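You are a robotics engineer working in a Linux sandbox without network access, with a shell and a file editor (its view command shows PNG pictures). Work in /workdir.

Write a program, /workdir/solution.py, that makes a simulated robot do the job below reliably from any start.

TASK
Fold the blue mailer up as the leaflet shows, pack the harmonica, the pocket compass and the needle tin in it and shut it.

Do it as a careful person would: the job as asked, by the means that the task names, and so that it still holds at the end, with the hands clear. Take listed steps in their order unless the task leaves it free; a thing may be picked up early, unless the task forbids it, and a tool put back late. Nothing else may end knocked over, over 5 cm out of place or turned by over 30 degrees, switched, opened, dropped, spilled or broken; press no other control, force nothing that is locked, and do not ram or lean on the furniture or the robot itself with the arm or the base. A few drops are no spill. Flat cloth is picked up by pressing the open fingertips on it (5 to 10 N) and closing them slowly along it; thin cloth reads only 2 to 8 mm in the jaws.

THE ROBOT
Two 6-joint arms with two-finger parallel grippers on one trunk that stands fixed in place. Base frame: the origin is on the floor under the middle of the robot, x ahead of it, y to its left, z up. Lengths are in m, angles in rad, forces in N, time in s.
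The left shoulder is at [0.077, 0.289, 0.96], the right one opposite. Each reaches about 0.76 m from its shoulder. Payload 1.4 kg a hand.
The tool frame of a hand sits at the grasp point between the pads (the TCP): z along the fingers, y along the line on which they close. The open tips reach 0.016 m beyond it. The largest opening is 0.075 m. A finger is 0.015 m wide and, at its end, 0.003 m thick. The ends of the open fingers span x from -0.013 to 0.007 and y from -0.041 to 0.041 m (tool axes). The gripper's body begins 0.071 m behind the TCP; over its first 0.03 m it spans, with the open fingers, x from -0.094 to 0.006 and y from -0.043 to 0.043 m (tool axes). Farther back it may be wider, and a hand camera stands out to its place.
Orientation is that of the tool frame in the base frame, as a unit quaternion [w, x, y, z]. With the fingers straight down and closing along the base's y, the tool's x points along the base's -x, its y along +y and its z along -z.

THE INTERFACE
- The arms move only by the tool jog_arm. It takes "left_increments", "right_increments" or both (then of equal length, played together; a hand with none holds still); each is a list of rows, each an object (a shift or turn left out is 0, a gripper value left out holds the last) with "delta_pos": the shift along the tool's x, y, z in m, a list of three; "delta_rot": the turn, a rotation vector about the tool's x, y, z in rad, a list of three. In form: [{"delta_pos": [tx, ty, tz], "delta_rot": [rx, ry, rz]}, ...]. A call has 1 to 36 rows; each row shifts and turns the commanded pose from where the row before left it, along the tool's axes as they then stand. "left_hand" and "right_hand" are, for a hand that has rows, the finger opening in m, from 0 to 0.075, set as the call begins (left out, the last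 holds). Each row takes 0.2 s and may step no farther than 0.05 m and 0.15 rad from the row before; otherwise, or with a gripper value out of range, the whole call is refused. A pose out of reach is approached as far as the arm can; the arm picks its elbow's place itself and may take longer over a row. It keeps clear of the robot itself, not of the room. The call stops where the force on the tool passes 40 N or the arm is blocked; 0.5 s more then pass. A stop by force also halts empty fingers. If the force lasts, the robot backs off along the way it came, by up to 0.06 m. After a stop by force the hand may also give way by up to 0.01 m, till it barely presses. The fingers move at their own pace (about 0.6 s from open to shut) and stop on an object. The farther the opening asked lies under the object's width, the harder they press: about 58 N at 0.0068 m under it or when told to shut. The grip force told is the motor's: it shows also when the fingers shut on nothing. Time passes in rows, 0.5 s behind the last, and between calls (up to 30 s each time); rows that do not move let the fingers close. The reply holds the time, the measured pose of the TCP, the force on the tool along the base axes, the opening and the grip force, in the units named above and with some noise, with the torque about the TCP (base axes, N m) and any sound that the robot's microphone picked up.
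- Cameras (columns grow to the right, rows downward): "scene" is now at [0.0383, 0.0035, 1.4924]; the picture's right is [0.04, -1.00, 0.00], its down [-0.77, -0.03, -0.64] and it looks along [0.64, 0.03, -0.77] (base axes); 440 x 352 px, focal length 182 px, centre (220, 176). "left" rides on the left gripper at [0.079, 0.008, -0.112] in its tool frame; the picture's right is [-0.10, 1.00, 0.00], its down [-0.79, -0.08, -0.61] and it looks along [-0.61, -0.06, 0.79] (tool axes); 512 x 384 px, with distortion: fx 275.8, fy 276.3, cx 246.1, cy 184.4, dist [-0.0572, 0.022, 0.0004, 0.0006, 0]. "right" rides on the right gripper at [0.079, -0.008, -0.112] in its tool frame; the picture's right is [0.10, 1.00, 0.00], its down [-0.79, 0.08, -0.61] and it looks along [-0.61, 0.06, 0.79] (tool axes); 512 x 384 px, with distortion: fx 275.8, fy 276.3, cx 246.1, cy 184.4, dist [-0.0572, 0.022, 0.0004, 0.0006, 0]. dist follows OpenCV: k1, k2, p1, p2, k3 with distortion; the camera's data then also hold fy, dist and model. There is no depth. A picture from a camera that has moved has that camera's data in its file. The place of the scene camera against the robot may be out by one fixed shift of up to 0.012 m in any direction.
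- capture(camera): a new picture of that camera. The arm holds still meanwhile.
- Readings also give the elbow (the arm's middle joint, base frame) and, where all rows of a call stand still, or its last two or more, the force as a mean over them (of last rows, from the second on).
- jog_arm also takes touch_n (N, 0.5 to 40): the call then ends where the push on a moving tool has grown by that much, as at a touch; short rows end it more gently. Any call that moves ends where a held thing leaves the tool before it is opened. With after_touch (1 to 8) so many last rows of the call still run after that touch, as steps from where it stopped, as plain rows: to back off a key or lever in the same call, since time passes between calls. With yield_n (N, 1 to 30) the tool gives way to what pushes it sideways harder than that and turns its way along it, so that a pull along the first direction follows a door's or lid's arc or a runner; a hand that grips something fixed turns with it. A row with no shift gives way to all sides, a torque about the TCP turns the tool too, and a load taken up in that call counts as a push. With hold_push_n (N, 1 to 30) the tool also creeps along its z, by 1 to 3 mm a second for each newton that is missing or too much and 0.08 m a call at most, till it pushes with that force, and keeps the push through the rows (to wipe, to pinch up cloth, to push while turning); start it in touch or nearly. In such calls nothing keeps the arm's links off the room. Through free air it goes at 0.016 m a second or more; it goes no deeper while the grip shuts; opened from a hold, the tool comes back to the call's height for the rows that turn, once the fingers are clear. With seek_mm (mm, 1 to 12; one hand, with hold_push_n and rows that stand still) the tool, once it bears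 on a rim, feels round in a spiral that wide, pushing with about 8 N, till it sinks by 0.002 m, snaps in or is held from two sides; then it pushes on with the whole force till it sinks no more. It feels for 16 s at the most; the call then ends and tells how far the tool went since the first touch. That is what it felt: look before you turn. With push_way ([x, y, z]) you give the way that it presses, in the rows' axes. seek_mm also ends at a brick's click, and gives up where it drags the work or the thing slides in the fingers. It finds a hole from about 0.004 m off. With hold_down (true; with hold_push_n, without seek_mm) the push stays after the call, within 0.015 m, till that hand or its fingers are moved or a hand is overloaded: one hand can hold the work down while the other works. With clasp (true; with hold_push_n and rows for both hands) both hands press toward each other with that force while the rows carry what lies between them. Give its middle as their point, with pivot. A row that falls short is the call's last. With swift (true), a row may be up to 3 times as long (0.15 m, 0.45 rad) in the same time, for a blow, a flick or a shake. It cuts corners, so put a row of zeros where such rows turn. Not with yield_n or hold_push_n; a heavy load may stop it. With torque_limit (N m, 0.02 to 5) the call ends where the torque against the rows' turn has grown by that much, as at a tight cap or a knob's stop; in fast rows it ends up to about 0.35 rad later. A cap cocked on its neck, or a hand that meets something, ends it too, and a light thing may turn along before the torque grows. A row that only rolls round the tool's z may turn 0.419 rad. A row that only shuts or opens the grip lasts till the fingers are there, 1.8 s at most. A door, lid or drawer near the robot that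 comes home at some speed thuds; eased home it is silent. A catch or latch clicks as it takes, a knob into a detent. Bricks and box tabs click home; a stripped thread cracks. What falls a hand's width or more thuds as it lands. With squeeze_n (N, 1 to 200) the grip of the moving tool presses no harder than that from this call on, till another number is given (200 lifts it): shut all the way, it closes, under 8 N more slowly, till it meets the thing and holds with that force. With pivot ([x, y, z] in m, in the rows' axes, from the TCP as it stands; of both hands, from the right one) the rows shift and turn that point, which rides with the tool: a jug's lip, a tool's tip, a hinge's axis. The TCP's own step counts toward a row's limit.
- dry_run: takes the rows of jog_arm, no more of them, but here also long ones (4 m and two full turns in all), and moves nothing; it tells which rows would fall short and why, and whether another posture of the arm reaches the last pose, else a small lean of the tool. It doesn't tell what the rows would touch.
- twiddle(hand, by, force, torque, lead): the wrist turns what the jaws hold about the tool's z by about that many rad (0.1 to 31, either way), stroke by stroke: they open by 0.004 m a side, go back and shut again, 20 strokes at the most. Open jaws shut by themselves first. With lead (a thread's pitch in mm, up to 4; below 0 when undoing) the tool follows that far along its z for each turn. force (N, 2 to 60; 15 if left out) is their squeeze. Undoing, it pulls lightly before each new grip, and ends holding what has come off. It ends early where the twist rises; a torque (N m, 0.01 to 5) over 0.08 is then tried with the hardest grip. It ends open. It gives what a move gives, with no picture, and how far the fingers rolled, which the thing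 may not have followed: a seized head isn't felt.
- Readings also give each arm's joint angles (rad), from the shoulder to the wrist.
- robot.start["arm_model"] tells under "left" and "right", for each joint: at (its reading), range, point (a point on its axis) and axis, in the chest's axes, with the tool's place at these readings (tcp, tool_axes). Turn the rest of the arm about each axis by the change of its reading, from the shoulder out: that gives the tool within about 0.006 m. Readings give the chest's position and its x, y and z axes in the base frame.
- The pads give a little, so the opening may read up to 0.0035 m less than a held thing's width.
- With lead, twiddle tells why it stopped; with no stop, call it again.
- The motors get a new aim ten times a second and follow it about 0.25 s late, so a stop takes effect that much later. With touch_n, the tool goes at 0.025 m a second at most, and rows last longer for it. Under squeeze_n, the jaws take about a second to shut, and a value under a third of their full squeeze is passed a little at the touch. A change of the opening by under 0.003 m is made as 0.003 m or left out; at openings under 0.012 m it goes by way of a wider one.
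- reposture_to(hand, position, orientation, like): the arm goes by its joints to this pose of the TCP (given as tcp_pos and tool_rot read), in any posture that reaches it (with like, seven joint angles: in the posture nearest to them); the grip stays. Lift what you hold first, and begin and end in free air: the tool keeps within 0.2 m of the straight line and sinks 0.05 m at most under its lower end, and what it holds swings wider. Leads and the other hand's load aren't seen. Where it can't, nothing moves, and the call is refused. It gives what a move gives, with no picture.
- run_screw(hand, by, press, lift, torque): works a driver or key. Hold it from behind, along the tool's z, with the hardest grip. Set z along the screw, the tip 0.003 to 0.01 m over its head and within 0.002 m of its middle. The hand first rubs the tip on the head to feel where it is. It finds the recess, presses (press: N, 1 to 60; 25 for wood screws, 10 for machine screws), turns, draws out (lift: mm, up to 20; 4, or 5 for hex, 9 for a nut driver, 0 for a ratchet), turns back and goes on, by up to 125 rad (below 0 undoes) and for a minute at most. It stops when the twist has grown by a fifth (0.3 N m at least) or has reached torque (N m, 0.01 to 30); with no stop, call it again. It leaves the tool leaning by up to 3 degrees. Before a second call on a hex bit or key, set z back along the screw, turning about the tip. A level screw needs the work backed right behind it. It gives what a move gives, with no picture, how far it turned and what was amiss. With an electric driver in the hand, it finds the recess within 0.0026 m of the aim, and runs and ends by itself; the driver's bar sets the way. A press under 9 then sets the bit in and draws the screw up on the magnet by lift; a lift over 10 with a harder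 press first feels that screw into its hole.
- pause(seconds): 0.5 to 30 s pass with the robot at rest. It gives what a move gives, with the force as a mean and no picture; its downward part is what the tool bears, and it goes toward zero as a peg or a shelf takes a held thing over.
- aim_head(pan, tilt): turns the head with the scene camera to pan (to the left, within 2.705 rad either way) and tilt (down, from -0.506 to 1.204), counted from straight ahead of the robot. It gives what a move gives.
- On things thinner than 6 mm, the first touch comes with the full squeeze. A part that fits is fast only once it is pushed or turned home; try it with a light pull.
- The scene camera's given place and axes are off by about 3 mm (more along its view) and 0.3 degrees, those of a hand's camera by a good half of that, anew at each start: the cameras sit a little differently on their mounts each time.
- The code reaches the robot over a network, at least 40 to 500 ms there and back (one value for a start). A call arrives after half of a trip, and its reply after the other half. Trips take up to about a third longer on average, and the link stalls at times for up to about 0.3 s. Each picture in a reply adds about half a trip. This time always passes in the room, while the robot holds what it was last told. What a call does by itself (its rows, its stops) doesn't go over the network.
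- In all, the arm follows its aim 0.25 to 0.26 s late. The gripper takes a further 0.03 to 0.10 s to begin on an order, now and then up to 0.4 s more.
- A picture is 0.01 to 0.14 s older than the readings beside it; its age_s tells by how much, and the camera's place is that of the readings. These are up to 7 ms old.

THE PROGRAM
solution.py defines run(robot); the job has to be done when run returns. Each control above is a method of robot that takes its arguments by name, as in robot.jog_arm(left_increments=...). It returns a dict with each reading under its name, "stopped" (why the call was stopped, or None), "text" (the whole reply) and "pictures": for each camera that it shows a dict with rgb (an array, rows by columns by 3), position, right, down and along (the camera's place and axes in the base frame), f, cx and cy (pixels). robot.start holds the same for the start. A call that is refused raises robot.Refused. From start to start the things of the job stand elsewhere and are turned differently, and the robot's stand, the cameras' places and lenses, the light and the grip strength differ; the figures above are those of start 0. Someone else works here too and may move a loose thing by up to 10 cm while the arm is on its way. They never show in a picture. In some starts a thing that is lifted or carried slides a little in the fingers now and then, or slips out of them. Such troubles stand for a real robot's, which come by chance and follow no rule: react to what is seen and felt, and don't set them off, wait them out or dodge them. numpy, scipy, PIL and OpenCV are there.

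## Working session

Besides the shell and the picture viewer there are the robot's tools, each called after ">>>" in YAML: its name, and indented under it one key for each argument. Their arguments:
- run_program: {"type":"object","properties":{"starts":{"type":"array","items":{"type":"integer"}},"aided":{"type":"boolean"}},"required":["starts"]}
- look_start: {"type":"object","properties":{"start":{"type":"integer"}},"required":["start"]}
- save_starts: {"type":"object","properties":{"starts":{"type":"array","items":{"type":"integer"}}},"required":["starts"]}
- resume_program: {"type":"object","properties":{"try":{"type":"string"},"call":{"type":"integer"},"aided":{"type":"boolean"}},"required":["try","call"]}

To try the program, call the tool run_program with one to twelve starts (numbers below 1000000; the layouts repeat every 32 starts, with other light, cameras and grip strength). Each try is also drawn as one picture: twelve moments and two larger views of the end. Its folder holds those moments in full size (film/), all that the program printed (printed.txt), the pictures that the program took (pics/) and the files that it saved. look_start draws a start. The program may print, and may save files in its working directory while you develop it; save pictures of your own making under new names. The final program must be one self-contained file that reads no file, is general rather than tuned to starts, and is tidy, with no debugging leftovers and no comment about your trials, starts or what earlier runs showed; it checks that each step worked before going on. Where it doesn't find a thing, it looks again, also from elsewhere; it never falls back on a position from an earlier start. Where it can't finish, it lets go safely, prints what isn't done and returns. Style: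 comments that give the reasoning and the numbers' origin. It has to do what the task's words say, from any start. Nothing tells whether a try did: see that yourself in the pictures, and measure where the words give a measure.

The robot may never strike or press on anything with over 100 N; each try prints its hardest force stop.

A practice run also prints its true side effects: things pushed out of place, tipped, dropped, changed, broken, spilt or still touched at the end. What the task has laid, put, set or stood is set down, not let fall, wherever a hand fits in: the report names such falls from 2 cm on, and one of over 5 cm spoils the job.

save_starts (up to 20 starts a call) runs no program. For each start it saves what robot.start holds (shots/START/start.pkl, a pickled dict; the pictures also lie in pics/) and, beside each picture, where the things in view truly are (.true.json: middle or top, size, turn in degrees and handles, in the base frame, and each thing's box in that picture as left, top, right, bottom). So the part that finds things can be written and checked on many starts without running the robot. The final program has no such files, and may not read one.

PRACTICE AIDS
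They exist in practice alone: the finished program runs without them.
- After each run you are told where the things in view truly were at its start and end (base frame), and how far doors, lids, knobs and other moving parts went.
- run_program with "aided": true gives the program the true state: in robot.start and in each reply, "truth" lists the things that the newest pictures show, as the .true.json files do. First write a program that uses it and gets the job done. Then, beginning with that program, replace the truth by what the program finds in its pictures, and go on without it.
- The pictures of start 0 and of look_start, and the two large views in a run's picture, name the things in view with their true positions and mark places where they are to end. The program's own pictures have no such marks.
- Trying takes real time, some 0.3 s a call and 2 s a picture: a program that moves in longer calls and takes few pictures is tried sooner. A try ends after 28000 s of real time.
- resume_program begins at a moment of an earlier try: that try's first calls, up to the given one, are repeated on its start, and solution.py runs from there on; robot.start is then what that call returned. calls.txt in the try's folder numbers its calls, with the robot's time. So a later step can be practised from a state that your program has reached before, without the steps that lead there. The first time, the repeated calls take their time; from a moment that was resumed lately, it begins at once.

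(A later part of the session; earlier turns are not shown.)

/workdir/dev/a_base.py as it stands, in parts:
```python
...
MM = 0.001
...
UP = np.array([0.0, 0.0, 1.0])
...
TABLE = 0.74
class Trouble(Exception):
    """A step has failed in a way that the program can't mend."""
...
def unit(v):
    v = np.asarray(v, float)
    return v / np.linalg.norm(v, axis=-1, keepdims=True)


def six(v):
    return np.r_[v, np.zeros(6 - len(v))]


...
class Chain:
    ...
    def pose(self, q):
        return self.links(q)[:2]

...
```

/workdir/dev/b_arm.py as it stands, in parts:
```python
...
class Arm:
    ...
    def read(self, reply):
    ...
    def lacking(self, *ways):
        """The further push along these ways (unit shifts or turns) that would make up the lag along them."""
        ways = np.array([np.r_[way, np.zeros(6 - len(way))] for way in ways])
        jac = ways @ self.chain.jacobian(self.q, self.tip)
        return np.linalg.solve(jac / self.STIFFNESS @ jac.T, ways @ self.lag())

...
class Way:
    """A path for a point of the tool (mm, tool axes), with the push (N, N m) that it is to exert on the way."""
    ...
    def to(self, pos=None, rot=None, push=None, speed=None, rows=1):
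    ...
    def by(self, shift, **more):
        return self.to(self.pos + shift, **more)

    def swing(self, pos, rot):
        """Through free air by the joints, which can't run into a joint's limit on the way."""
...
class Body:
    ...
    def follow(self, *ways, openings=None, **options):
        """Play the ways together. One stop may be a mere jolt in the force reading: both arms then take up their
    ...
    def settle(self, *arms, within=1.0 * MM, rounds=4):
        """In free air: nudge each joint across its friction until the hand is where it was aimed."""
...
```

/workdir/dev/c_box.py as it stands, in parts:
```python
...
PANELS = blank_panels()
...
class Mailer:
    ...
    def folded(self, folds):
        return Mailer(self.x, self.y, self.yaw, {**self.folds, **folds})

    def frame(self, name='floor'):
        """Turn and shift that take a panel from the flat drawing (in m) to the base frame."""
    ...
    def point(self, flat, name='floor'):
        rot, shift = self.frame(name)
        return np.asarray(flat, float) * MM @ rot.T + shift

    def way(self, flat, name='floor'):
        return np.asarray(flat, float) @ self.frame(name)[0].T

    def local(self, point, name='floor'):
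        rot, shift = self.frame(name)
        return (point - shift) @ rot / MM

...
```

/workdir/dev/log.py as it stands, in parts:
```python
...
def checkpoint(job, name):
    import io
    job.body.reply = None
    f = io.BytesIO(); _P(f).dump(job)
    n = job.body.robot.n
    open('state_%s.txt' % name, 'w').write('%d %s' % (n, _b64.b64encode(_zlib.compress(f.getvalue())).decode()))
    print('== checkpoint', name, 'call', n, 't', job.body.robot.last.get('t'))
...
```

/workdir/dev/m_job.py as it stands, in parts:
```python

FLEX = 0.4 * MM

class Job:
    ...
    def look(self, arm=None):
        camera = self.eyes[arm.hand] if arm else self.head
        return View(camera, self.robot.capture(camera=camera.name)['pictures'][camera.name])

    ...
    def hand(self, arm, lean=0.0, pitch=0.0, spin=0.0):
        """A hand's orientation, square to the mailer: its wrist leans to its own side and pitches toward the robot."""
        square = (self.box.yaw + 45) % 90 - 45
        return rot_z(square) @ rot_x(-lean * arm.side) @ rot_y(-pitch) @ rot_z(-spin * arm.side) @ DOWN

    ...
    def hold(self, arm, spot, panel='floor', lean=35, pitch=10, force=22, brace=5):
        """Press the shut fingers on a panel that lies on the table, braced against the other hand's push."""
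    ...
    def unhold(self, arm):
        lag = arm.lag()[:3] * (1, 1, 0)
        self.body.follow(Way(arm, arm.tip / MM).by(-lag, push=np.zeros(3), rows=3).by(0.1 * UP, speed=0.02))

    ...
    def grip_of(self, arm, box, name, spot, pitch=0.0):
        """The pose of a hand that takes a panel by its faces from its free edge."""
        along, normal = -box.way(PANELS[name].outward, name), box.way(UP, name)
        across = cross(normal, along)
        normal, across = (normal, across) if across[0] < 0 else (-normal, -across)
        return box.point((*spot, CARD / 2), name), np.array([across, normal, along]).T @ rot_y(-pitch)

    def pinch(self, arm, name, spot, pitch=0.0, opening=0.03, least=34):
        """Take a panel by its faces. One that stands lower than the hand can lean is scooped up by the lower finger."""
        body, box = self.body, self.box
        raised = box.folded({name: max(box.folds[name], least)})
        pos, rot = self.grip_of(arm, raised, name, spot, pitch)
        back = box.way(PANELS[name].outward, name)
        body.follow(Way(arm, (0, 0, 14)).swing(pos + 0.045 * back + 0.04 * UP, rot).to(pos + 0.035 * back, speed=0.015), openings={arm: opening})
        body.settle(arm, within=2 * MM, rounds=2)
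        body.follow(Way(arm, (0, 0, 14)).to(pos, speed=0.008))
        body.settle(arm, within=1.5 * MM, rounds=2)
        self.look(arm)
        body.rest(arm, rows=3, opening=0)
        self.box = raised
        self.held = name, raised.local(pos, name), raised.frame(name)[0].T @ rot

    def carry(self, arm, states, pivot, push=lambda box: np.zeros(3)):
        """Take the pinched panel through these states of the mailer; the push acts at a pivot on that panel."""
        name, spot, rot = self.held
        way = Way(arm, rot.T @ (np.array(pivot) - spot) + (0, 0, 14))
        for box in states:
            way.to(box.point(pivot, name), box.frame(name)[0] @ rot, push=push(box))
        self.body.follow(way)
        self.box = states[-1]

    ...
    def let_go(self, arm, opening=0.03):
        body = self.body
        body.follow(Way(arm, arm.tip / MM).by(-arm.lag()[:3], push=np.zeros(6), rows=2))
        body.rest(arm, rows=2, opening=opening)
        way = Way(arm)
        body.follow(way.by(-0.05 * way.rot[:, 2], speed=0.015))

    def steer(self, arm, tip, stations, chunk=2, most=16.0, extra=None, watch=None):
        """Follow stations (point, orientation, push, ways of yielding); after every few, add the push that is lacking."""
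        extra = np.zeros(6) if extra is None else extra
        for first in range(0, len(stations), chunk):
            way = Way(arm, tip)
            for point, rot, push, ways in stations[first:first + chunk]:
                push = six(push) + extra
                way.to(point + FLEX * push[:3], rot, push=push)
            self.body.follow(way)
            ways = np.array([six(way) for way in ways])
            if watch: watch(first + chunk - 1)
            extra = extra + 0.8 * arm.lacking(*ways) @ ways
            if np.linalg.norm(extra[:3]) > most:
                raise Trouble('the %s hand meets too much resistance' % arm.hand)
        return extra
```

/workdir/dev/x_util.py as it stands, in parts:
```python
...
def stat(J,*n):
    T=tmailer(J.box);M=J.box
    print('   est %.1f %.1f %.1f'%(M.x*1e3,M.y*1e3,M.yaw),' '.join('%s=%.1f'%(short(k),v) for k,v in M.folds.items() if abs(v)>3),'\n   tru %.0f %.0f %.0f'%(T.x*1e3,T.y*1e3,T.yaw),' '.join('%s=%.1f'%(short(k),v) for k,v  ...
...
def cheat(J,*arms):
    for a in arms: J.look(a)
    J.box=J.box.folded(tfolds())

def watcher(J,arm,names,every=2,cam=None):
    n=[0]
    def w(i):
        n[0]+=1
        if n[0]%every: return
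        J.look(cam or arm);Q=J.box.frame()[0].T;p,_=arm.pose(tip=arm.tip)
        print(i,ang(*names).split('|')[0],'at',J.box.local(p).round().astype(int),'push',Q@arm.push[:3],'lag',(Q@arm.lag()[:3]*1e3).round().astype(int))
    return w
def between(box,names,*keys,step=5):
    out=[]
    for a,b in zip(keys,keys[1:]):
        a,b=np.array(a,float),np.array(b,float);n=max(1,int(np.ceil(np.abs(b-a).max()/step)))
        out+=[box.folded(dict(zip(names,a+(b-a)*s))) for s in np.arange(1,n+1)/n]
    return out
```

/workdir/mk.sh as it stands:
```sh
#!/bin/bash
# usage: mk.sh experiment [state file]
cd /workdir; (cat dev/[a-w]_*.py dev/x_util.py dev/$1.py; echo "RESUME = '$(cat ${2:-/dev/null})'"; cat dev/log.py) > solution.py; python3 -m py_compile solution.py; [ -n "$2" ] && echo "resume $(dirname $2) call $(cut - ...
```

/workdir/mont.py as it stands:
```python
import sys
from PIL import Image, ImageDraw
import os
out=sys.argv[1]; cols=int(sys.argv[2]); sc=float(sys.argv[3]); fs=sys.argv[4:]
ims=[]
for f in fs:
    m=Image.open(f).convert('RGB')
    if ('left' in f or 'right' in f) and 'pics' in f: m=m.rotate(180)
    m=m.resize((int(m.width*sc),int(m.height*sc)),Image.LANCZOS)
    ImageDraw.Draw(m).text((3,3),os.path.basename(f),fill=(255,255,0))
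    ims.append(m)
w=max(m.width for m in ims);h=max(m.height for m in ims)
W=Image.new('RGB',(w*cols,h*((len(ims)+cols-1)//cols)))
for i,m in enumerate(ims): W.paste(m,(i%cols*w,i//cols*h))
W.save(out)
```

>>> resume_program:
  try: "runs/025_start24"
  call: 123
  aided: true

```text
start 24: the program ran to its end; ended at 240 s after 54 calls; force stops 0; side effects: order box is still touched; order box front is still touched; picture: runs/034_start24/film.png
truly, at the start (base frame, m): blue mailer middle [0.516, 0.025, 0.741], turned 5.0 degrees; harmonica middle [0.409, -0.269, 0.748], turned -166.0 degrees; blue mailer inside top [0.515, 0.029, 0.743], turned 5.0 degrees; pocket compass middle [0.431, -0.373, 0.748], turned -74.0 degrees; needle tin middle [0.592, 0.411, 0.748], turned -175.0 degrees; blue mailer left front ear middle [0.416, -0.067, 0.741], turned to -0.0 degrees (shut 90.0, open 0.0); blue mailer left inner wall middle [0.328, 0.007, 0.741], turned to -0.0 degrees (shut 90.0, open 0.0); blue mailer left wall top middle [0.362, 0.01, 0.741], turned to -0.0 degrees (shut 90.0, open 0.0); blue mailer left outer wall middle [0.396, 0.013, 0.741], turned to -0.0 degrees (shut 90.0, open 0.0); blue mailer front wall middle [0.524, -0.058, 0.741], turned to 0.0 degrees (shut 90.0, open 0.0); blue mailer left back ear middle [0.401, 0.096, 0.741], turned to 0.0 degrees (shut 90.0, open 0.0); blue mailer left lid wing middle [0.401, 0.179, 0.741], turned to 0.0 degrees (shut 90.0, open 0.0); blue mailer back wall middle [0.508, 0.107, 0.741], turned to -0.0 degrees (shut 90.0, open 0.0); blue mailer lid middle [0.5, 0.188, 0.741], turned to -0.0 degrees (shut 90.0, open 0.0); blue mailer right front ear middle [0.63, -0.047, 0.741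], turned to -0.0 degrees (shut 90.0, open 0.0); blue mailer tuck flap middle [0.493, 0.266, 0.741], turned to -0.0 degrees (shut 90.0, open 0.0)
truly, at the end (base frame, m): blue mailer middle [0.42, -0.027, 0.741], turned 4.0 degrees; harmonica middle [0.409, -0.269, 0.748], turned -166.0 degrees; blue mailer inside top [0.42, -0.023, 0.743], turned 4.0 degrees; pocket compass middle [0.431, -0.373, 0.748], turned -74.0 degrees; needle tin middle [0.592, 0.411, 0.748], turned -175.0 degrees; blue mailer front wall middle [0.422, -0.05, 0.752], turned to 159.4 degrees (shut 90.0, open 0.0); blue mailer back wall middle [0.414, 0.056, 0.742], turned to 0.2 degrees (shut 90.0, open 0.0); blue mailer left front ear middle [0.33, -0.065, 0.772], turned to -68.6 degrees (shut 90.0, open 0.0); blue mailer left back ear middle [0.307, 0.046, 0.742], turned to 0.2 degrees (shut 90.0, open 0.0); blue mailer left outer wall middle [0.301, -0.036, 0.742], turned to 0.1 degrees (shut 90.0, open 0.0); blue mailer right front ear middle [0.516, -0.051, 0.772], turned to -68.6 degrees (shut 90.0, open 0.0); blue mailer lid middle [0.409, 0.137, 0.742], turned to -0.1 degrees (shut 90.0, open 0.0); blue mailer right back ear middle [0.522, 0.062, 0.742], turned to 0.2 degrees (shut 90.0, open 0.0); blue mailer left wall top middle [0.266, -0.038, 0.742], turned to -0.0 degrees (shut 90.0, open 0.0); blue mailer left lid wing middle [0.309, 0.129, 0.742], turned to 0.2 degrees (shut 90.0, open 0.0); blue mailer right outer wall middle [0.54, -0.019, 0.742], turned to 0.1 degrees (shut 90.0, open 0.0)
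truly, parts that move: blue mailer left front ear turns from 90 (shut) to 0 (open) degrees: -0 at the start, -68.6 to -0 on the way, -68.6 at the end; blue mailer left inner wall turns from 90 (shut) to 0 (open) degrees: -0 at the start, -0 to -0 on the way, -0 at the end; blue mailer left wall top turns from 90 (shut) to 0 (open) degrees: -0 at the start, -0 to -0 on the way, -0 at the end; blue mailer left outer wall turns from 90 (shut) to 0 (open) degrees: -0 at the start, -0 to 0.8 on the way, 0.1 at the end; blue mailer front wall turns from 90 (shut) to 0 (open) degrees: 0 at the start, 0 to 159.4 on the way, 159.4 at the end; blue mailer left back ear turns from 90 (shut) to 0 (open) degrees: 0 at the start, 0 to 0.2 on the way, 0.2 at the end; blue mailer left lid wing turns from 90 (shut) to 0 (open) degrees: 0 at the start, 0 to 0.2 on the way, 0.2 at the end; blue mailer back wall turns from 90 (shut) to 0 (open) degrees: -0 at the start, -0.1 to 4.9 on the way, 0.2 at the end
under [-109.8   22.6    2.2] F [-2.8 -0.3  0.9] 9.4
3 fw=23.8 bw=0.2 l=0.0  at [-100   22   15] push [2.1 0.2 2.3] lag [-1  3  0]
7 fw=26.7 bw=4.1 l=0.0  at [-97  23  28] push [1.1 1.1 2.7] lag [1 3 1]
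11 fw=37.8 bw=4.7 l=0.0  at [-90  25  39] push [1.4 1.7 2.7] lag [3 1 1]
15 fw=56.9 bw=3.6 l=0.0  at [-78  26  48] push [3.7 1.5 1.7] lag [4 0 1]
19 fw=85.0 bw=2.0 l=0.0  at [-58  27  52] push [4.5 1.4 1. ] lag [-2 -2  1]
23 fw=101.0 bw=0.2 l=-0.0  at [-46  31  54] push [3.3 1.  1.3] lag [ 0 -6  1]
   est 419.1 -26.2 93.8 fw=51.4 tf=19.0 
   tru 420 -28 94 fw=51.4 tf=19.0
3 fw=51.4 bw=0.2 l=-0.0  at [-79  26  23] push [ 0.3  0.1 -0.5] lag [ 0 -1  1]
7 fw=80.8 bw=0.2 l=-0.0  at [-66  25  37] push [3.3 0.1 1.8] lag [-3  0 -3]
11 fw=95.3 bw=0.2 l=-0.0  at [-56  26  38] push [ 3.6  0.  -0.2] lag [-1 -1 -1]
15 fw=109.7 bw=0.2 l=-0.0  at [-48  25  33] push [ 4.  -0.4 -2. ] lag [4 0 3]
19 fw=133.7 bw=0.2 l=-0.0  at [-35  25  27] push [ 4.6 -0.4 -3. ] lag [ 3 -1  5]
23 fw=140.2 bw=0.2 l=-0.0  at [-31  26  24] push [ 5.4 -0.6 -4.2] lag [ 9 -1 -1]
27 fw=154.3 bw=0.2 l=-0.1  at [-25  26  18] push [ 13.7  -3.2 -12.7] lag [13 -2 -8]
Traceback (most recent call last):
  File "solution.py", line 1142, in run
    try: main(job)
         ~~~~^^^^^
  File "solution.py", line 1083, in main
    e=J.steer(R,tip,[st(a) for a in np.arange(30,172,5)],watch=watcher(J,R,N,2))
  File "solution.py", line 1006, in steer
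    raise Trouble('the %s hand meets too much resistance' % arm.hand)
<run_path>.Trouble: the right hand meets too much resistance
```

```bash
cd /workdir && python3 - <<'E'
s=open('dev/m_job.py').read()
s+='''
    def tilt_up(self, arm, name, spot, angle, pitch=8):
        """Slide one finger's pad under a flap whose edge is off the table, and raise it."""
        box, body, gap = self.box, self.body, 30
        tip, outward = (3, gap / 2 * arm.side, 15), box.way(PANELS[name].outward, name) * (1, 1, 0)
        outward = unit(outward)
        flat = box.folded({name: 0})
        under = flat.point((*spot, 1.5), name)
        body.follow(Way(arm, tip).swing(under + 0.03 * outward + 0.05 * UP, self.hand(arm, 53, pitch))
                    .to(under + 0.022 * outward + 0.004 * UP, speed=0.012), openings={arm: gap * MM})
        body.settle(arm, within=1.5 * MM, rounds=2)
        body.follow(Way(arm, tip).to(under + 0.02 * outward, push=-2 * UP, rows=2).to(under, push=-2 * UP - 2 * outward, speed=0.005))

        def station(fold):
            bent = box.folded({name: fold})
            push = 3 * bent.way(UP, name) - np.interp(fold, (0, 50), (2, 0)) * outward
            return bent.point((*spot, 0), name), self.hand(arm, np.interp(fold, (0, 90), (53, 38)), pitch), push, np.eye(3)

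        self.steer(arm, tip, [station(fold) for fold in np.arange(4, angle, 4)])
        body.follow(Way(arm, tip).to(under + 0.035 * outward + 0.04 * UP, push=np.zeros(6), speed=0.01))

    def push_wall(self, arm, name, v, angle, radius=45, seconds=15, watch=None):
        """Push a wall that stands at 40 degrees or more past upright with the shut fingertips."""
        box, body, tip, panel = self.box, self.body, (3, 0, 14), PANELS[name]
        spot = (panel.hinge + radius * panel.outward)[0], v, -2
        outward, rest = box.way(panel.outward), box.folds[name]

        def station(fold):
            bent = box.folded({name: fold})
            push = bent.way(UP, name) * np.clip((fold - rest) / 4, 0, 4)
            return bent.point(spot, name), self.hand(arm, np.interp(fold, (70, 120), (56, 38)), 10), push, np.eye(3)

        start, rot = station(rest - 25)[:2]
        far = 0.17 if name == 'back wall' else 0.05
        body.follow(Way(arm, tip).to(start + (far + 0.03) * outward + 0.02 * UP, rot, speed=0.02), openings={arm: 0})
        body.follow(Way(arm, tip).to(start + far * outward, speed=0.02).to(start, speed=0.01))
        extra = self.steer(arm, tip, [station(fold) for fold in np.r_[np.arange(rest - 20, angle, 5), [angle] * 6]], watch=watch)
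        self.robot.pause(seconds=seconds)
        if watch: watch(0);watch(0)
        self.steer(arm, tip, [station(fold) for fold in np.arange(angle, 95, -5)], extra=extra)
        body.follow(Way(arm, tip).to(station(70)[0] + 0.03 * outward, push=np.zeros(6), speed=0.008))
'''
open('dev/m_job.py','w').write(s)
E
cat > dev/e6.py <<'E'
def main(J):
    L,R=J.arms;B=J.body;N=('fw','bw','l','lfe','lbe')
    J.hold(L,(22,25),force=18,brace=2,lean=38)
    J.tilt_up(R,'front wall',(-105,25),95)
    cheat(J,R);stat(J)
    J.push_wall(R,'front wall',25,146,watch=watcher(J,R,N,4))
    cheat(J,R);stat(J)
    J.unhold(L);B.follow(Way(R).by(0.12*UP))
    checkpoint(J,'front')
    name='tuck flap'
    J.hold(R,(-10,0),force=21,brace=0,lean=20)
    J.pinch(L,name,(253,0),opening=0.024,least=36,pitch=22)
    box=J.box;_,spot,rot=J.held
    def st(b,T): 
        return b.point(spot,name),b.frame(name)[0]@rot,b.way((T,0,0),'lid'),[b.way(UP,'lid'),np.r_[0,0,0,b.way((0,1,0))]]
    chain=('back wall','lid',name)
    e=J.steer(L,(0,0,14),[st(b,1) for b in between(box,chain,(0,0,36),(15,8,14),(80,8,7),step=4)])
    J.robot.pause(seconds=5)
    J.steer(L,(0,0,14),[st(b,0) for b in between(box,chain,(80,8,7),(45,2,17),step=4)],extra=e)
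    J.let_go(L);cheat(J,L);stat(J)
    checkpoint(J,'chain')
    J.push_wall(L,'back wall',0,146,watch=watcher(J,L,N,4))
    J.unhold(R);J.look(None);cheat(J,L);stat(J)
    checkpoint(J,'back')
E
./mk.sh e6 runs/025_start24/state_lifted.txt
```

```text
resume runs/025_start24 call 123
```

>>> resume_program:
  try: "runs/025_start24"
  call: 123
  aided: true

```text
start 24: the program ran to its end; ended at 376 s after 128 calls; force stops 2, the hardest at 40 N; side effects: none; picture: runs/035_start24/film.png
truly, at the start (base frame, m): blue mailer middle [0.516, 0.025, 0.741], turned 5.0 degrees; harmonica middle [0.409, -0.269, 0.748], turned -166.0 degrees; blue mailer inside top [0.515, 0.029, 0.743], turned 5.0 degrees; pocket compass middle [0.431, -0.373, 0.748], turned -74.0 degrees; needle tin middle [0.592, 0.411, 0.748], turned -175.0 degrees; blue mailer left front ear middle [0.416, -0.067, 0.741], turned to -0.0 degrees (shut 90.0, open 0.0); blue mailer left inner wall middle [0.328, 0.007, 0.741], turned to -0.0 degrees (shut 90.0, open 0.0); blue mailer left wall top middle [0.362, 0.01, 0.741], turned to -0.0 degrees (shut 90.0, open 0.0); blue mailer left outer wall middle [0.396, 0.013, 0.741], turned to -0.0 degrees (shut 90.0, open 0.0); blue mailer front wall middle [0.524, -0.058, 0.741], turned to 0.0 degrees (shut 90.0, open 0.0); blue mailer left back ear middle [0.401, 0.096, 0.741], turned to 0.0 degrees (shut 90.0, open 0.0); blue mailer left lid wing middle [0.401, 0.179, 0.741], turned to 0.0 degrees (shut 90.0, open 0.0); blue mailer back wall middle [0.508, 0.107, 0.741], turned to -0.0 degrees (shut 90.0, open 0.0); blue mailer lid middle [0.5, 0.188, 0.741], turned to -0.0 degrees (shut 90.0, open 0.0); blue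 mailer right front ear middle [0.63, -0.047, 0.741], turned to -0.0 degrees (shut 90.0, open 0.0); blue mailer tuck flap middle [0.493, 0.266, 0.741], turned to -0.0 degrees (shut 90.0, open 0.0)
truly, at the end (base frame, m): blue mailer middle [0.423, -0.044, 0.741], turned 4.0 degrees; harmonica middle [0.409, -0.269, 0.748], turned -166.0 degrees; blue mailer inside top [0.422, -0.04, 0.743], turned 4.0 degrees; pocket compass middle [0.431, -0.373, 0.748], turned -74.0 degrees; blue mailer lid middle [0.416, 0.052, 0.842], turned to -25.2 degrees (shut 90.0, open 0.0); blue mailer back wall middle [0.419, 0.015, 0.772], turned to 77.1 degrees (shut 90.0, open 0.0); blue mailer front wall middle [0.426, -0.098, 0.773], turned to 85.6 degrees (shut 90.0, open 0.0); blue mailer left lid wing middle [0.317, 0.046, 0.842], turned to 0.1 degrees (shut 90.0, open 0.0); blue mailer tuck flap middle [0.414, 0.094, 0.907], turned to 14.2 degrees (shut 90.0, open 0.0); blue mailer right lid wing middle [0.516, 0.059, 0.842], turned to 0.2 degrees (shut 90.0, open 0.0); blue mailer left back ear middle [0.311, 0.008, 0.771], turned to -1.3 degrees (shut 90.0, open 0.0); blue mailer right back ear middle [0.526, 0.022, 0.771], turned to -1.3 degrees (shut 90.0, open 0.0); blue mailer right front ear middle [0.529, -0.106, 0.77], turned to -41.2 degrees (shut 90.0, open 0.0); blue mailer left front ear middle [0.325, -0.119, 0.77], turned to -41.2 degrees (shut 90.0, open 0.0); blue mailer right outer wall middle [0.542, -0.036, 0.742], turned to 0.2 degrees (shut 90.0, open 0.0); blue mailer left outer wall middle [0.303, -0.052, 0.742], turned to 0.4 degrees (shut 90.0, open 0.0)
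truly, parts that move: blue mailer left front ear turns from 90 (shut) to 0 (open) degrees: -0 at the start, -73.1 to -0 on the way, -41.2 at the end; blue mailer left inner wall turns from 90 (shut) to 0 (open) degrees: -0 at the start, -0 to -0 on the way, -0 at the end; blue mailer left wall top turns from 90 (shut) to 0 (open) degrees: -0 at the start, -0 to -0 on the way, -0 at the end; blue mailer left outer wall turns from 90 (shut) to 0 (open) degrees: -0 at the start, -0 to 0.6 on the way, 0.4 at the end; blue mailer front wall turns from 90 (shut) to 0 (open) degrees: 0 at the start, 0 to 159.4 on the way, 85.6 at the end; blue mailer left back ear turns from 90 (shut) to 0 (open) degrees: 0 at the start, -6.5 to 0.2 on the way, -1.3 at the end; blue mailer left lid wing turns from 90 (shut) to 0 (open) degrees: 0 at the start, 0 to 0.2 on the way, 0.1 at the end; blue mailer back wall turns from 90 (shut) to 0 (open) degrees: -0 at the start, -0.1 to 138 on the way, 77.1 at the end
   est 419.1 -26.2 93.8 fw=48.4 tf=19.0 
   tru 420 -28 94 fw=48.4 tf=19.0
7 fw=75.9 bw=0.1 l=-0.0 lfe=0.0 lbe=0.2  at [-71  26  42] push [3.  0.1 2. ] lag [-3 -1 -1]
15 fw=106.2 bw=0.1 l=-0.0 lfe=0.0 lbe=0.2  at [-46  25  43] push [ 2.8 -0.3 -1.6] lag [3 0 3]
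23 fw=140.1 bw=0.1 l=-0.0 lfe=-9.9 lbe=0.2  at [-24  26  31] push [ 4.  -0.4 -3.5] lag [ 8 -1 -1]
0 fw=159.4 bw=0.1 l=-0.0 lfe=-72.7 lbe=0.2  at [-18  26  25] push [ 12.7  -2.5 -10.5] lag [ 7 -2  1]
   est 419.1 -26.2 93.8 fw=95.5 tf=19.0 lfe=-41.4 rfe=-41.4 
   tru 420 -27 94 fw=95.5 tf=19.0 lfe=-41.4 rfe=-41.4
== checkpoint front call 179 t 266.4
   >> 285.3 stopped in row 2 (right hand): the force on the tool passed its limit at 40 N (the readings are from after the stop); the commanded pose is now the measured one
   est 419.1 -26.2 93.8 fw=85.6 bw=39.7 tf=16.7 lfe=-41.4 rfe=-41.4 
   tru 419 -27 94 fw=85.6 bw=39.7 tf=16.7 lfe=-41.4 rfe=-41.4
== checkpoint chain call 216 t None
7 fw=85.6 bw=62.1 l=1.0 lfe=-41.4 lbe=0.2  at [77  0 40] push [-0.7 -0.3  3. ] lag [ 3  0 -3]
15 fw=85.6 bw=91.6 l=1.0 lfe=-41.4 lbe=0.2  at [53 -1 43] push [-0.5 -0.3  0.2] lag [-2  1  4]
23 fw=85.6 bw=118.6 l=-15.5 lfe=-41.4 lbe=0.2  at [35 -1 32] push [-3.6  0.1 -2. ] lag [-14   1   3]
   !! hands near: 14 mm
   !! hands near: 12 mm
   !! hands near: 10 mm
   >> 344.1 stopped in row 2 (right hand): the force on the tool passed its limit at 40 N (the readings are from after the stop); the commanded pose is now the measured one
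   !! hands near: 10 mm
   !! hands near: 10 mm
31 fw=85.6 bw=137.5 l=-50.4 lfe=-41.2 lbe=-5.4  at [ 8 -2 26] push [-15.7  -1.3 -10.9] lag [2 2 0]
   !! hands near: 11 mm
   est 419.1 -26.2 93.8 fw=85.6 bw=77.1 l=-25.2 tf=14.2 lfe=-41.2 rfe=-41.2 
   tru 423 -44 94 fw=85.6 bw=77.1 l=-25.2 tf=14.2 lfe=-41.2 lbe=-1.3 rfe=-41.2 rbe=-1.3
== checkpoint back call 251 t None
```

```bash
cd /workdir && grep -B1 -A1 -E " (285.3|344.1) " runs/035_start24/log.txt; python3 - <<'E'
s=open('dev/m_job.py').read()
a=s.index("    def steer(");b=s.index("    def tilt_up(")
s=s[:a]+'''    def steer(self, arm, tip, stations, chunk=2, most=12.0, extra=None, watch=None):
        """Follow stations (point, orientation, push, ways of yielding); after every few, add the push that is lacking."""
        extra = np.zeros(len(stations[0][3])) if extra is None else extra
        for first in range(0, len(stations), chunk):
            way = Way(arm, tip)
            for point, rot, push, ways in stations[first:first + chunk]:
                push = six(push) + extra @ [six(way) for way in ways]
                way.to(point + FLEX * push[:3], rot, push=push)
            self.body.follow(way)
            if watch: watch(first + chunk - 1)
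            extra = extra + 0.8 * arm.lacking(*ways)
            if np.abs(extra).max() > most:
                raise Trouble('the %s hand meets too much resistance' % arm.hand)
        return extra

'''+s[b:]
s=s.replace("FLEX = 0.4 * MM","FLEX = 0.2 * MM")
s=s.replace("self.hand(arm, np.interp(fold, (0, 90), (53, 38)), pitch), push, np.eye(3)","self.hand(arm, np.interp(fold, (0, 90), (53, 45)), pitch), push, [bent.way(UP, name)]")
s=s.replace("box, body, tip, panel = self.box, self.body, (3, 0, 14), PANELS[name]","box, body, tip, panel = self.box, self.body, (3, -2 * arm.side, 16), PANELS[name]")
s=s.replace("[0], v, -2\n","[0], v, 0\n")
s=s.replace("self.hand(arm, np.interp(fold, (70, 120), (56, 38)), 10), push, np.eye(3)","self.hand(arm, np.interp(fold, (70, 120), (56, lean)), 10), push, [bent.way(UP, name)]")
s=s.replace("radius=45, seconds=15, watch=None","radius=48, seconds=15, lean=35, watch=None")
s=s.replace("        body.rest(arm, rows=3, opening=0)\n","        body.rest(arm, opening=0.008)\n        body.rest(arm, rows=3, opening=0)\n")
open('dev/m_job.py','w').write(s)
E
cat > dev/e6.py <<'E'
def main(J):
    L,R=J.arms;B=J.body;N=('fw','bw','l','lfe','lbe')
    J.hold(R,(-20,0),force=20,brace=0,lean=43)
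    name='tuck flap'
    J.pinch(L,name,(253,0),opening=0.024,least=36,pitch=22)
    box=J.box;_,spot,rot=J.held
    def st(b,T): 
        return b.point(spot,name),b.frame(name)[0]@rot,b.way((T,0,0),'lid'),[b.way(UP,'lid'),np.r_[0,0,0,b.way((0,1,0))]]
    chain=('back wall','lid',name)
    e=J.steer(L,(0,0,14),[st(b,1) for b in between(box,chain,(0,0,36),(15,8,14),(80,8,7),step=4)])
    J.robot.pause(seconds=5)
    J.steer(L,(0,0,14),[st(b,0) for b in between(box,chain,(80,8,7),(45,2,17),step=4)],extra=e)
    J.let_go(L);cheat(J,L);stat(J)
    J.push_wall(L,'back wall',0,146,watch=watcher(J,L,N,4))
    J.unhold(R);J.look(None);cheat(J,L);stat(J)
    checkpoint(J,'back')
    B.follow(Way(R).by(np.array([0,-0.1,0.05])),Way(L).by(np.array([0,0.05,0.22])))
    B.follow(Way(L,(0,0,14)).to(J.box.point((5,25,255)),J.hand(L,8,25)).to(J.box.point((0,25,110)),J.hand(L,8,10)))
    J.hold(L,(14,25),force=20,brace=2,lean=8)
    J.tilt_up(R,'front wall',(-105,25),90)
    cheat(J,R);stat(J)
    J.push_wall(R,'front wall',25,146,lean=50,watch=watcher(J,R,N,4))
    cheat(J,R);stat(J)
    J.unhold(L);B.follow(Way(R).by(0.12*UP));cheat(J,R,None);stat(J)
    checkpoint(J,'front')
E
./mk.sh e6 runs/025_start24/state_lifted.txt
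```

```text
190 283.8 l L[1 2 1] 24.0 R[-1  0 24] 0.0 rest:362<settle:395<pinch:957
192 285.3 l L[0 1 1] 2.0 R[0 0 0] 0.0 rest:362<pinch:959<main:1113
193 287.0 lr L[0 2 0] 2.0 R[-1  1 25] 0.0 rest:362<pinch:959<main:1113
--
235 342.9 l L[-4 18 14] 0.0 R[-1 -3 26] 0.0 steer:1001<push_wall:1044<main:1123
236 344.1 l L[-1  2  4] 0.0 R[ 0 -3  6] 0.0 steer:1001<push_wall:1044<main:1123
237 345.9 lr L[ 0 16 11] 0.0 R[-1 -7 27] 0.0 steer:1001<push_wall:1044<main:1123
resume runs/025_start24 call 123
```

>>> resume_program:
  try: "runs/025_start24"
  call: 123
  aided: true

```text
start 24: the program ran to its end; ended at 320 s after 92 calls; force stops 0; side effects: order box is still touched; order box front is still touched; order box lid is still touched; picture: runs/036_start24/film.png
truly, at the start (base frame, m): blue mailer middle [0.516, 0.025, 0.741], turned 5.0 degrees; harmonica middle [0.409, -0.269, 0.748], turned -166.0 degrees; blue mailer inside top [0.515, 0.029, 0.743], turned 5.0 degrees; pocket compass middle [0.431, -0.373, 0.748], turned -74.0 degrees; needle tin middle [0.592, 0.411, 0.748], turned -175.0 degrees; blue mailer left front ear middle [0.416, -0.067, 0.741], turned to -0.0 degrees (shut 90.0, open 0.0); blue mailer left inner wall middle [0.328, 0.007, 0.741], turned to -0.0 degrees (shut 90.0, open 0.0); blue mailer left wall top middle [0.362, 0.01, 0.741], turned to -0.0 degrees (shut 90.0, open 0.0); blue mailer left outer wall middle [0.396, 0.013, 0.741], turned to -0.0 degrees (shut 90.0, open 0.0); blue mailer front wall middle [0.524, -0.058, 0.741], turned to 0.0 degrees (shut 90.0, open 0.0); blue mailer left back ear middle [0.401, 0.096, 0.741], turned to 0.0 degrees (shut 90.0, open 0.0); blue mailer left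 lid wing middle [0.401, 0.179, 0.741], turned to 0.0 degrees (shut 90.0, open 0.0); blue mailer back wall middle [0.508, 0.107, 0.741], turned to -0.0 degrees (shut 90.0, open 0.0); blue mailer lid middle [0.5, 0.188, 0.741], turned to -0.0 degrees (shut 90.0, open 0.0); blue mailer right front ear middle [0.63, -0.047, 0.741], turned to -0.0 degrees (shut 90.0, open 0.0); blue mailer tuck flap middle [0.493, 0.266, 0.741], turned to -0.0 degrees (shut 90.0, open 0.0)
truly, at the end (base frame, m): blue mailer middle [0.42, -0.026, 0.741], turned 5.0 degrees; harmonica middle [0.409, -0.269, 0.748], turned -166.0 degrees; pocket compass middle [0.431, -0.373, 0.748], turned -74.0 degrees; blue mailer front wall middle [0.425, -0.083, 0.772], turned to 79.6 degrees (shut 90.0, open 0.0); blue mailer back wall middle [0.416, 0.032, 0.772], turned to 77.4 degrees (shut 90.0, open 0.0); blue mailer left front ear middle [0.318, -0.092, 0.771], turned to 0.0 degrees (shut 90.0, open 0.0); blue mailer left back ear middle [0.308, 0.026, 0.77], turned to -7.2 degrees (shut 90.0, open 0.0); blue mailer left outer wall middle [0.301, -0.036, 0.742], turned to 0.0 degrees (shut 90.0, open 0.0); blue mailer lid middle [0.414, 0.05, 0.852], turned to -0.5 degrees (shut 90.0, open 0.0); blue mailer left wall top middle [0.266, -0.039, 0.742], turned to -0.0 degrees (shut 90.0, open 0.0); blue mailer left lid wing middle [0.315, 0.042, 0.851], turned to 0.2 degrees (shut 90.0, open 0.0); blue mailer right back ear middle [0.523, 0.043, 0.77], turned to -7.2 degrees (shut 90.0, open 0.0); blue mailer right front ear middle [0.532, -0.075, 0.771], turned to 0.0 degrees (shut 90.0, open 0.0); blue mailer right outer wall middle [0.54, -0.017, 0.742], turned to 0.0 degrees (shut 90.0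, open 0.0); blue mailer right lid wing middle [0.514, 0.058, 0.851], turned to 0.3 degrees (shut 90.0, open 0.0); blue mailer left inner wall middle [0.232, -0.041, 0.742], turned to -0.0 degrees (shut 90.0, open 0.0)
truly, parts that move: blue mailer left front ear turns from 90 (shut) to 0 (open) degrees: -0 at the start, -0 to -0 on the way, 0 at the end; blue mailer left inner wall turns from 90 (shut) to 0 (open) degrees: -0 at the start, -0 to -0 on the way, -0 at the end; blue mailer left wall top turns from 90 (shut) to 0 (open) degrees: -0 at the start, -0 to -0 on the way, -0 at the end; blue mailer left outer wall turns from 90 (shut) to 0 (open) degrees: -0 at the start, -0 to 0.1 on the way, 0 at the end; blue mailer front wall turns from 90 (shut) to 0 (open) degrees: 0 at the start, 0 to 79.6 on the way, 79.6 at the end; blue mailer left back ear turns from 90 (shut) to 0 (open) degrees: 0 at the start, -18.2 to 0.4 on the way, -7.2 at the end; blue mailer left lid wing turns from 90 (shut) to 0 (open) degrees: 0 at the start, 0 to 0.2 on the way, 0.2 at the end; blue mailer back wall turns from 90 (shut) to 0 (open) degrees: -0 at the start, -0.1 to 142.9 on the way, 77.4 at the end
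   est 419.1 -26.2 93.8 fw=7.2 bw=40.0 tf=16.4 
   tru 420 -26 94 fw=7.2 bw=40.0 tf=16.4
7 fw=7.2 bw=63.3 l=1.0 lfe=0.0 lbe=0.3  at [76  2 44] push [-3.   0.   2.1] lag [ 4 -2 -3]
15 fw=7.2 bw=93.9 l=1.0 lfe=0.0 lbe=0.3  at [50  2 47] push [-2.3 -0.  -0.2] lag [-1 -2  2]
23 fw=7.2 bw=132.8 l=0.4 lfe=0.0 lbe=0.1  at [19  2 38] push [-1.8  0.  -1.8] lag [ 0 -2 -2]
   >> 256.6 the right forearm leant on something, up to 4 N
   >> 257.7 the right forearm leant on something, up to 5 N
   >> 258.9 the right forearm leant on something, up to 4 N
   >> 260.0 the right forearm leant on something, up to 4 N
31 fw=7.2 bw=141.9 l=-12.3 lfe=0.0 lbe=-14.2  at [13  3 31] push [-6.2 -0.  -9.1] lag [-1 -3 -3]
   >> 278.4 the right forearm leant on something, up to 5 N
   >> 279.5 the right forearm leant on something, up to 5 N
   est 419.1 -26.2 93.8 fw=7.2 bw=84.1 tf=16.2 lbe=-7.2 rbe=-7.2 
   tru 420 -26 95 fw=7.2 bw=84.1 tf=16.2 lbe=-7.2 rbe=-7.2
== checkpoint back call 193 t None
   >> 320.0 right hand out of reach, approached as far as the arm can: row 2 (row 2: the arm would meet the other arm; short by 0.005 m and 0.017 rad)
Traceback (most recent call last):
  File "solution.py", line 1180, in run
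    try: main(job)
         ~~~~^^^^^
  File "solution.py", line 1121, in main
    J.tilt_up(R,'front wall',(-105,25),90)
    ~~~~~~~~~^^^^^^^^^^^^^^^^^^^^^^^^^^^^^
  File "solution.py", line 1026, in tilt_up
    self.steer(arm, tip, [station(fold) for fold in np.arange(4, angle, 4)])
    ~~~~~~~~~~^^^^^^^^^^^^^^^^^^^^^^^^^^^^^^^^^^^^^^^^^^^^^^^^^^^^^^^^^^^^^^
  File "solution.py", line 1002, in steer
    self.body.follow(way)
    ~~~~~~~~~~~~~~~~^^^^^
  File "solution.py", line 345, in follow
    stopped = self.send(rows, openings, **options)
  File "solution.py", line 325, in send
    raise Trouble('a row fell short')
<run_path>.Trouble: a row fell short
```

```bash
cd /workdir && ls runs/029_start24/pics runs/036_start24/pics | tr '\n' ' '; python3 mont.py v/a.png 2 1.3 $(ls runs/029_start24/pics/*left.png | tail -1) $(ls runs/033_start24/pics/*right.png | head -1)
```

```text
runs/029_start24/pics: 153_left.json 153_left.png 166_left.json 166_left.png  runs/036_start24/pics: 153_left.json 153_left.png 167_left.json 167_left.png 194_left.json 194_left.png 202_left.json 202_left.png 207_left.json 207_left.png 213_left.json 213_left.png 218_left.json 218_left.png 229_scene.json 229_scene.png 230_left.json 230_left.png 
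```

View /workdir/v/a.png

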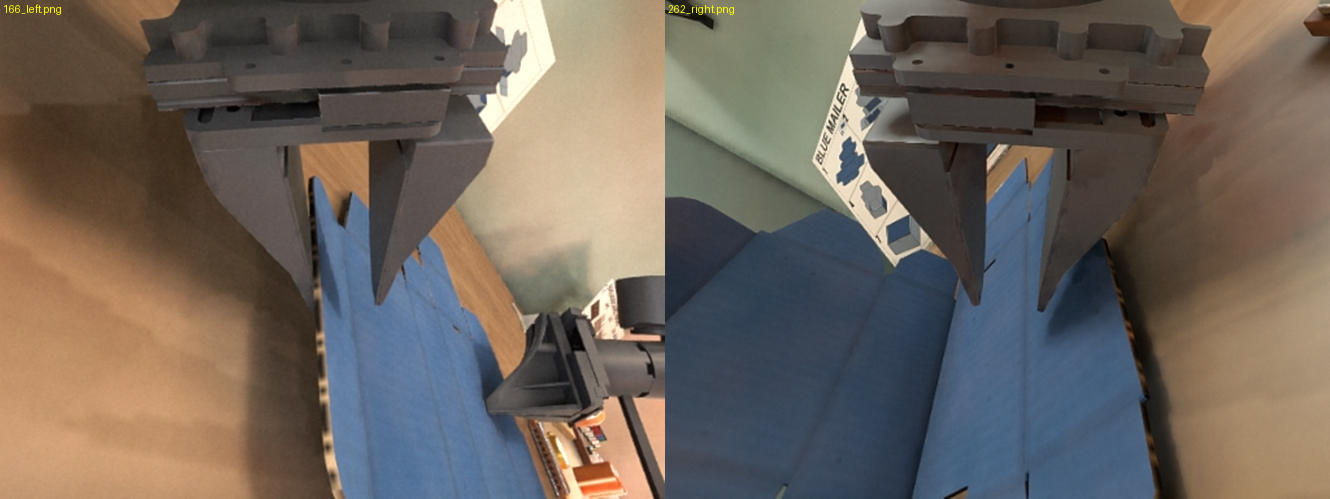

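```bash
cd /workdir && python3 - <<'E'
s=open('dev/m_job.py').read()
a=s.index("    def pinch(");b=s.index("    def carry(")
s=s[:a]+'''    def scoop(self, arm, name, spot, pitch, opening=0.026, least=36):
        """Take a low flap by its faces: the lower finger goes under its edge and lifts it into line with the jaws."""
        body, box, tip = self.body, self.box, (0, 0, 14)
        raised = box.folded({name: max(box.folds[name], least)})
        pos, rot = self.grip_of(arm, raised, name, spot, pitch)
        outward = box.folded({name: 0}).way(PANELS[name].outward, name)
        under = box.point((*spot, 0), name) + 0.006 * outward
        under[2] = max(TABLE + 0.007, under[2] - 0.008)
        under += opening / 2 * raised.way(UP, name)
        body.follow(Way(arm, tip).swing(under + 0.04 * outward + 0.05 * UP, rot).to(under + 0.03 * outward, speed=0.012), openings={arm: opening})
        body.settle(arm, within=2 * MM, rounds=2)
        body.follow(Way(arm, tip).to(under, speed=0.006).to(pos, speed=0.005))
        body.settle(arm, within=1.5 * MM, rounds=2)
        self.look(arm)
        self.close_on(arm, raised, name)

    def close_on(self, arm, box, name):
        self.body.rest(arm, opening=0.008)
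        self.body.rest(arm, rows=3, opening=0)
        pos, rot = arm.pose(arm.q_aim, np.array([0, 0, 14]) * MM)
        self.box = box
        self.held = name, box.local(pos, name), box.frame(name)[0].T @ rot

'''+s[b:]
open('dev/m_job.py','w').write(s)
E
cat > dev/e6.py <<'E'
def main(J):
    L,R=J.arms;B=J.body;N=('fw','bw','l','lfe','lbe')
    J.hold(L,(15,25),force=18,brace=2,lean=35)
    J.tilt_up(R,'front wall',(-105,25),50)
    cheat(J,R);stat(J)
    J.unhold(L);B.follow(Way(R).by(0.1*UP))
    J.hold(R,(-20,0),force=19,brace=0,lean=42)
    name='tuck flap'
    J.scoop(L,name,(253,0),22)
    box=J.box;_,spot,rot=J.held
    def st(b,T): 
        return b.point(spot,name),b.frame(name)[0]@rot,b.way((T,0,0),'lid'),[b.way(UP,'lid'),np.r_[0,0,0,b.way((0,1,0))]]
    chain=('back wall','lid',name)
    e=J.steer(L,(0,0,14),[st(b,1) for b in between(box,chain,(0,0,36),(15,8,14),(80,8,7),step=4)])
    J.robot.pause(seconds=5)
    J.steer(L,(0,0,14),[st(b,0) for b in between(box,chain,(80,8,7),(45,2,17),step=4)],extra=e)
    J.let_go(L);cheat(J,L);stat(J)
    J.push_wall(L,'back wall',0,149,watch=watcher(J,L,N,8))
    J.unhold(R);cheat(J,L);stat(J)
    checkpoint(J,'back')
    name='front wall'
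    J.scoop(R,name,(-98,25),10);J.look(None);stat(J)
    box=J.box;_,spot,rot=J.held;hinge=np.array([-51.5,25,1.5]);tip=rot.T@(hinge-spot)+(0,0,14);axis=box.way(PANELS[name].axis)
    def st(a):
        b=box.folded({name:a})
        return b.point(hinge,name),b.frame(name)[0]@rot,np.r_[-4*UP,0.17*axis],[box.way((1,0,0)),np.r_[0,0,0,axis]]
    J.steer(R,tip,[st(a) for a in np.arange(38,96,4)],watch=watcher(J,R,N,4))
    J.look(None);stat(J)
    b=box.folded({'back wall':box.folds['back wall']+3})
    B.follow(Way(L,(3,-2,16)).to(b.point((90,25,0),'back wall'),J.hand(L,50,10),push=b.way((-1.5,0,0)),speed=0.008));B.settle(L,rounds=1)
    gap=22;tip=(3,-gap/2,16)
    def st(a,lean):
        b=box.folded({name:a});n=b.way(UP,name)
        return b.point((-101,25,0),name),J.hand(R,lean,10),n*np.clip((a-60)/10,0,3),[n]
    p,rot,f,_=st(92,2)
    B.follow(Way(R,tip).to(p,rot,push=f,rows=3),openings={R:gap*MM})
    e=J.steer(R,tip,[st(a,min(25,2+(a-92))) for a in np.r_[np.arange(94,148,4),[148]*6]],watch=watcher(J,R,N,2))
    J.look(None);J.robot.pause(seconds=15)
    J.steer(R,tip,[st(a,25) for a in np.arange(146,90,-5)],extra=e)
    B.follow(Way(R,tip).to(st(80,25)[0],push=np.zeros(6),rows=3).by(0.08*UP,speed=0.01))
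    B.follow(Way(L).by(box.way((0.06,0,0.05)),push=np.zeros(6),speed=0.01))
    J.look(None);cheat(J,R);stat(J)
    checkpoint(J,'front')
E
./mk.sh e6 runs/025_start24/state_lifted.txt
```

```text
resume runs/025_start24 call 123
```

>>> resume_program:
  try: "runs/025_start24"
  call: 123
  aided: true

```text
start 24: the program ran to its end; ended at 361 s after 128 calls; force stops 1, the hardest at 40 N; side effects: order box front is still touched; order box back is still touched; order box flap is still touched; picture: runs/037_start24/film.png
truly, at the start (base frame, m): blue mailer middle [0.516, 0.025, 0.741], turned 5.0 degrees; harmonica middle [0.409, -0.269, 0.748], turned -166.0 degrees; blue mailer inside top [0.515, 0.029, 0.743], turned 5.0 degrees; pocket compass middle [0.431, -0.373, 0.748], turned -74.0 degrees; needle tin middle [0.592, 0.411, 0.748], turned -175.0 degrees; blue mailer left front ear middle [0.416, -0.067, 0.741], turned to -0.0 degrees (shut 90.0, open 0.0); blue mailer left inner wall middle [0.328, 0.007, 0.741], turned to -0.0 degrees (shut 90.0, open 0.0); blue mailer left wall top middle [0.362, 0.01, 0.741], turned to -0.0 degrees (shut 90.0, open 0.0); blue mailer left outer wall middle [0.396, 0.013, 0.741], turned to -0.0 degrees (shut 90.0, open 0.0); blue mailer front wall middle [0.524, -0.058, 0.741], turned to 0.0 degrees (shut 90.0, open 0.0); blue mailer left back ear middle [0.401, 0.096, 0.741], turned to 0.0 degrees (shut 90.0, open 0.0); blue mailer left lid wing middle [0.401, 0.179, 0.741], turned to 0.0 degrees (shut 90.0, open 0.0); blue mailer back wall middle [0.508, 0.107, 0.741], turned to -0.0 degrees (shut 90.0, open 0.0); blue mailer lid middle [0.5, 0.188, 0.741], turned to -0.0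 degrees (shut 90.0, open 0.0); blue mailer right front ear middle [0.63, -0.047, 0.741], turned to -0.0 degrees (shut 90.0, open 0.0); blue mailer tuck flap middle [0.493, 0.266, 0.741], turned to -0.0 degrees (shut 90.0, open 0.0)
truly, at the end (base frame, m): blue mailer middle [0.423, -0.003, 0.741], turned 3.0 degrees; harmonica middle [0.409, -0.269, 0.748], turned -166.0 degrees; blue mailer inside top [0.423, 0.001, 0.743], turned 3.0 degrees; pocket compass middle [0.431, -0.373, 0.748], turned -74.0 degrees; blue mailer back wall middle [0.421, 0.033, 0.769], turned to 119.9 degrees (shut 90.0, open 0.0); blue mailer front wall middle [0.425, -0.044, 0.771], turned to 107.9 degrees (shut 90.0, open 0.0); blue mailer lid middle [0.423, -0.005, 0.841], turned to -3.0 degrees (shut 90.0, open 0.0); blue mailer left front ear middle [0.317, -0.05, 0.77], turned to 0.0 degrees (shut 90.0, open 0.0); blue mailer left back ear middle [0.314, 0.029, 0.768], turned to -1.4 degrees (shut 90.0, open 0.0); blue mailer left lid wing middle [0.323, -0.01, 0.84], turned to 0.2 degrees (shut 90.0, open 0.0); blue mailer left outer wall middle [0.303, -0.008, 0.742], turned to 0.1 degrees (shut 90.0, open 0.0); blue mailer tuck flap middle [0.425, -0.047, 0.905], turned to 16.7 degrees (shut 90.0, open 0.0); blue mailer right back ear middle [0.528, 0.039, 0.768], turned to -1.3 degrees (shut 90.0, open 0.0); blue mailer right front ear middle [0.532, -0.04, 0.77], turned to 0.0 degrees (shut 90.0, open 0.0); blue mailer right lid wing middle [0.523, -0.001, 0.84], turned to 0.2 degrees (shut 90.0, open 0.0); blue mailer left wall top middle [0.268, -0.01, 0.742], turned to -0.0 degrees (shut 90.0, open 0.0)
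truly, parts that move: blue mailer left front ear turns from 90 (shut) to 0 (open) degrees: -0 at the start, -0 to -0 on the way, 0 at the end; blue mailer left inner wall turns from 90 (shut) to 0 (open) degrees: -0 at the start, -0 to -0 on the way, -0 at the end; blue mailer left wall top turns from 90 (shut) to 0 (open) degrees: -0 at the start, -0 to -0 on the way, -0 at the end; blue mailer left outer wall turns from 90 (shut) to 0 (open) degrees: -0 at the start, -0.1 to 0.2 on the way, 0.1 at the end; blue mailer front wall turns from 90 (shut) to 0 (open) degrees: 0 at the start, 0 to 107.9 on the way, 107.9 at the end; blue mailer left back ear turns from 90 (shut) to 0 (open) degrees: 0 at the start, -14.6 to 0.2 on the way, -1.4 at the end; blue mailer left lid wing turns from 90 (shut) to 0 (open) degrees: 0 at the start, 0 to 0.2 on the way, 0.2 at the end; blue mailer back wall turns from 90 (shut) to 0 (open) degrees: -0 at the start, -0.1 to 141.9 on the way, 119.9 at the end
   >> 199.1 stopped in row 7 (right hand): the force on the tool passed its limit at 40 N (the readings are from after the stop); the commanded pose is now the measured one
   est 419.1 -26.2 93.8 fw=18.7 tf=19.0 
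   tru 420 -28 94 fw=18.7 tf=19.0
   est 419.1 -26.2 93.8 fw=18.6 bw=39.9 tf=17.4 
   tru 420 -27 94 fw=18.6 bw=39.9 tf=17.4
15 fw=18.6 bw=94.5 l=1.0 lfe=0.0 lbe=0.2  at [48 -3 46] push [-2.  -0.  -0.2] lag [1 3 3]
   >> 289.3 the right forearm leant on something, up to 5 N
   >> 290.5 the right forearm leant on something, up to 5 N
   >> 291.6 the right forearm leant on something, up to 4 N
   >> 292.8 the right forearm leant on something, up to 5 N
31 fw=18.6 bw=140.9 l=-12.5 lfe=0.0 lbe=-12.4  at [15 -5 29] push [-3.8 -0.  -6.3] lag [-4  5 -2]
   >> 310.0 the right forearm leant on something, up to 5 N
   >> 311.1 the right forearm leant on something, up to 5 N
   >> 312.4 the right forearm leant on something, up to 5 N
   est 419.1 -26.2 93.8 fw=18.6 bw=83.2 tf=16.8 
   tru 420 -30 94 fw=18.6 bw=83.2 tf=16.8 lbe=-1.4 rbe=-1.4
== checkpoint back call 212 t None
   est 419.1 -26.2 93.8 fw=36.0 bw=83.2 tf=16.8 
   tru 420 -26 93 fw=33.1 bw=78.2 tf=16.8 lbe=-1.4 rbe=-1.4
7 fw=64.5 bw=78.2 l=-0.1 lfe=0.0 lbe=-1.4  at [-51  29  -3] push [ 0.8  0.  -4. ] lag [ 0 -4  4]
15 fw=92.6 bw=78.2 l=-0.0 lfe=0.0 lbe=-1.4  at [-50  29  -3] push [ 0.8 -0.  -4. ] lag [-2 -4  3]
   est 419.1 -26.2 93.8 fw=36.0 bw=83.2 tf=16.8 
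   tru 416 -22 94 fw=92.6 bw=78.2 tf=16.8 lbe=-1.4 rbe=-1.4
3 fw=78.1 bw=118.5 l=-0.8 lfe=0.0 lbe=-1.4  at [-41  23  49] push [ 2.5  0.  -0.7] lag [2 2 0]
7 fw=90.1 bw=119.9 l=-3.0 lfe=0.0 lbe=-1.4  at [-30  24  41] push [ 3.3  0.  -2.1] lag [4 1 3]
11 fw=103.5 bw=120.3 l=-2.6 lfe=0.0 lbe=-1.4  at [-22  25  31] push [ 3.4 -0.  -3.7] lag [7 0 4]
15 fw=106.4 bw=120.0 l=-2.8 lfe=0.0 lbe=-1.4  at [-20  25  29] push [ 4.2  0.  -6.8] lag [10  0 -1]
19 fw=107.9 bw=119.9 l=-3.0 lfe=0.0 lbe=-1.4  at [-18  25  28] push [  7.1   0.  -11.4] lag [ 9  0 -1]
Traceback (most recent call last):
  File "solution.py", line 1205, in run
    try: main(job)
         ~~~~^^^^^
  File "solution.py", line 1145, in main
    e=J.steer(R,tip,[st(a,min(25,2+(a-92))) for a in np.r_[np.arange(94,148,4),[148]*6]],watch=watcher(J,R,N,2))
  File "solution.py", line 1013, in steer
    raise Trouble('the %s hand meets too much resistance' % arm.hand)
<run_path>.Trouble: the right hand meets too much resistance
```

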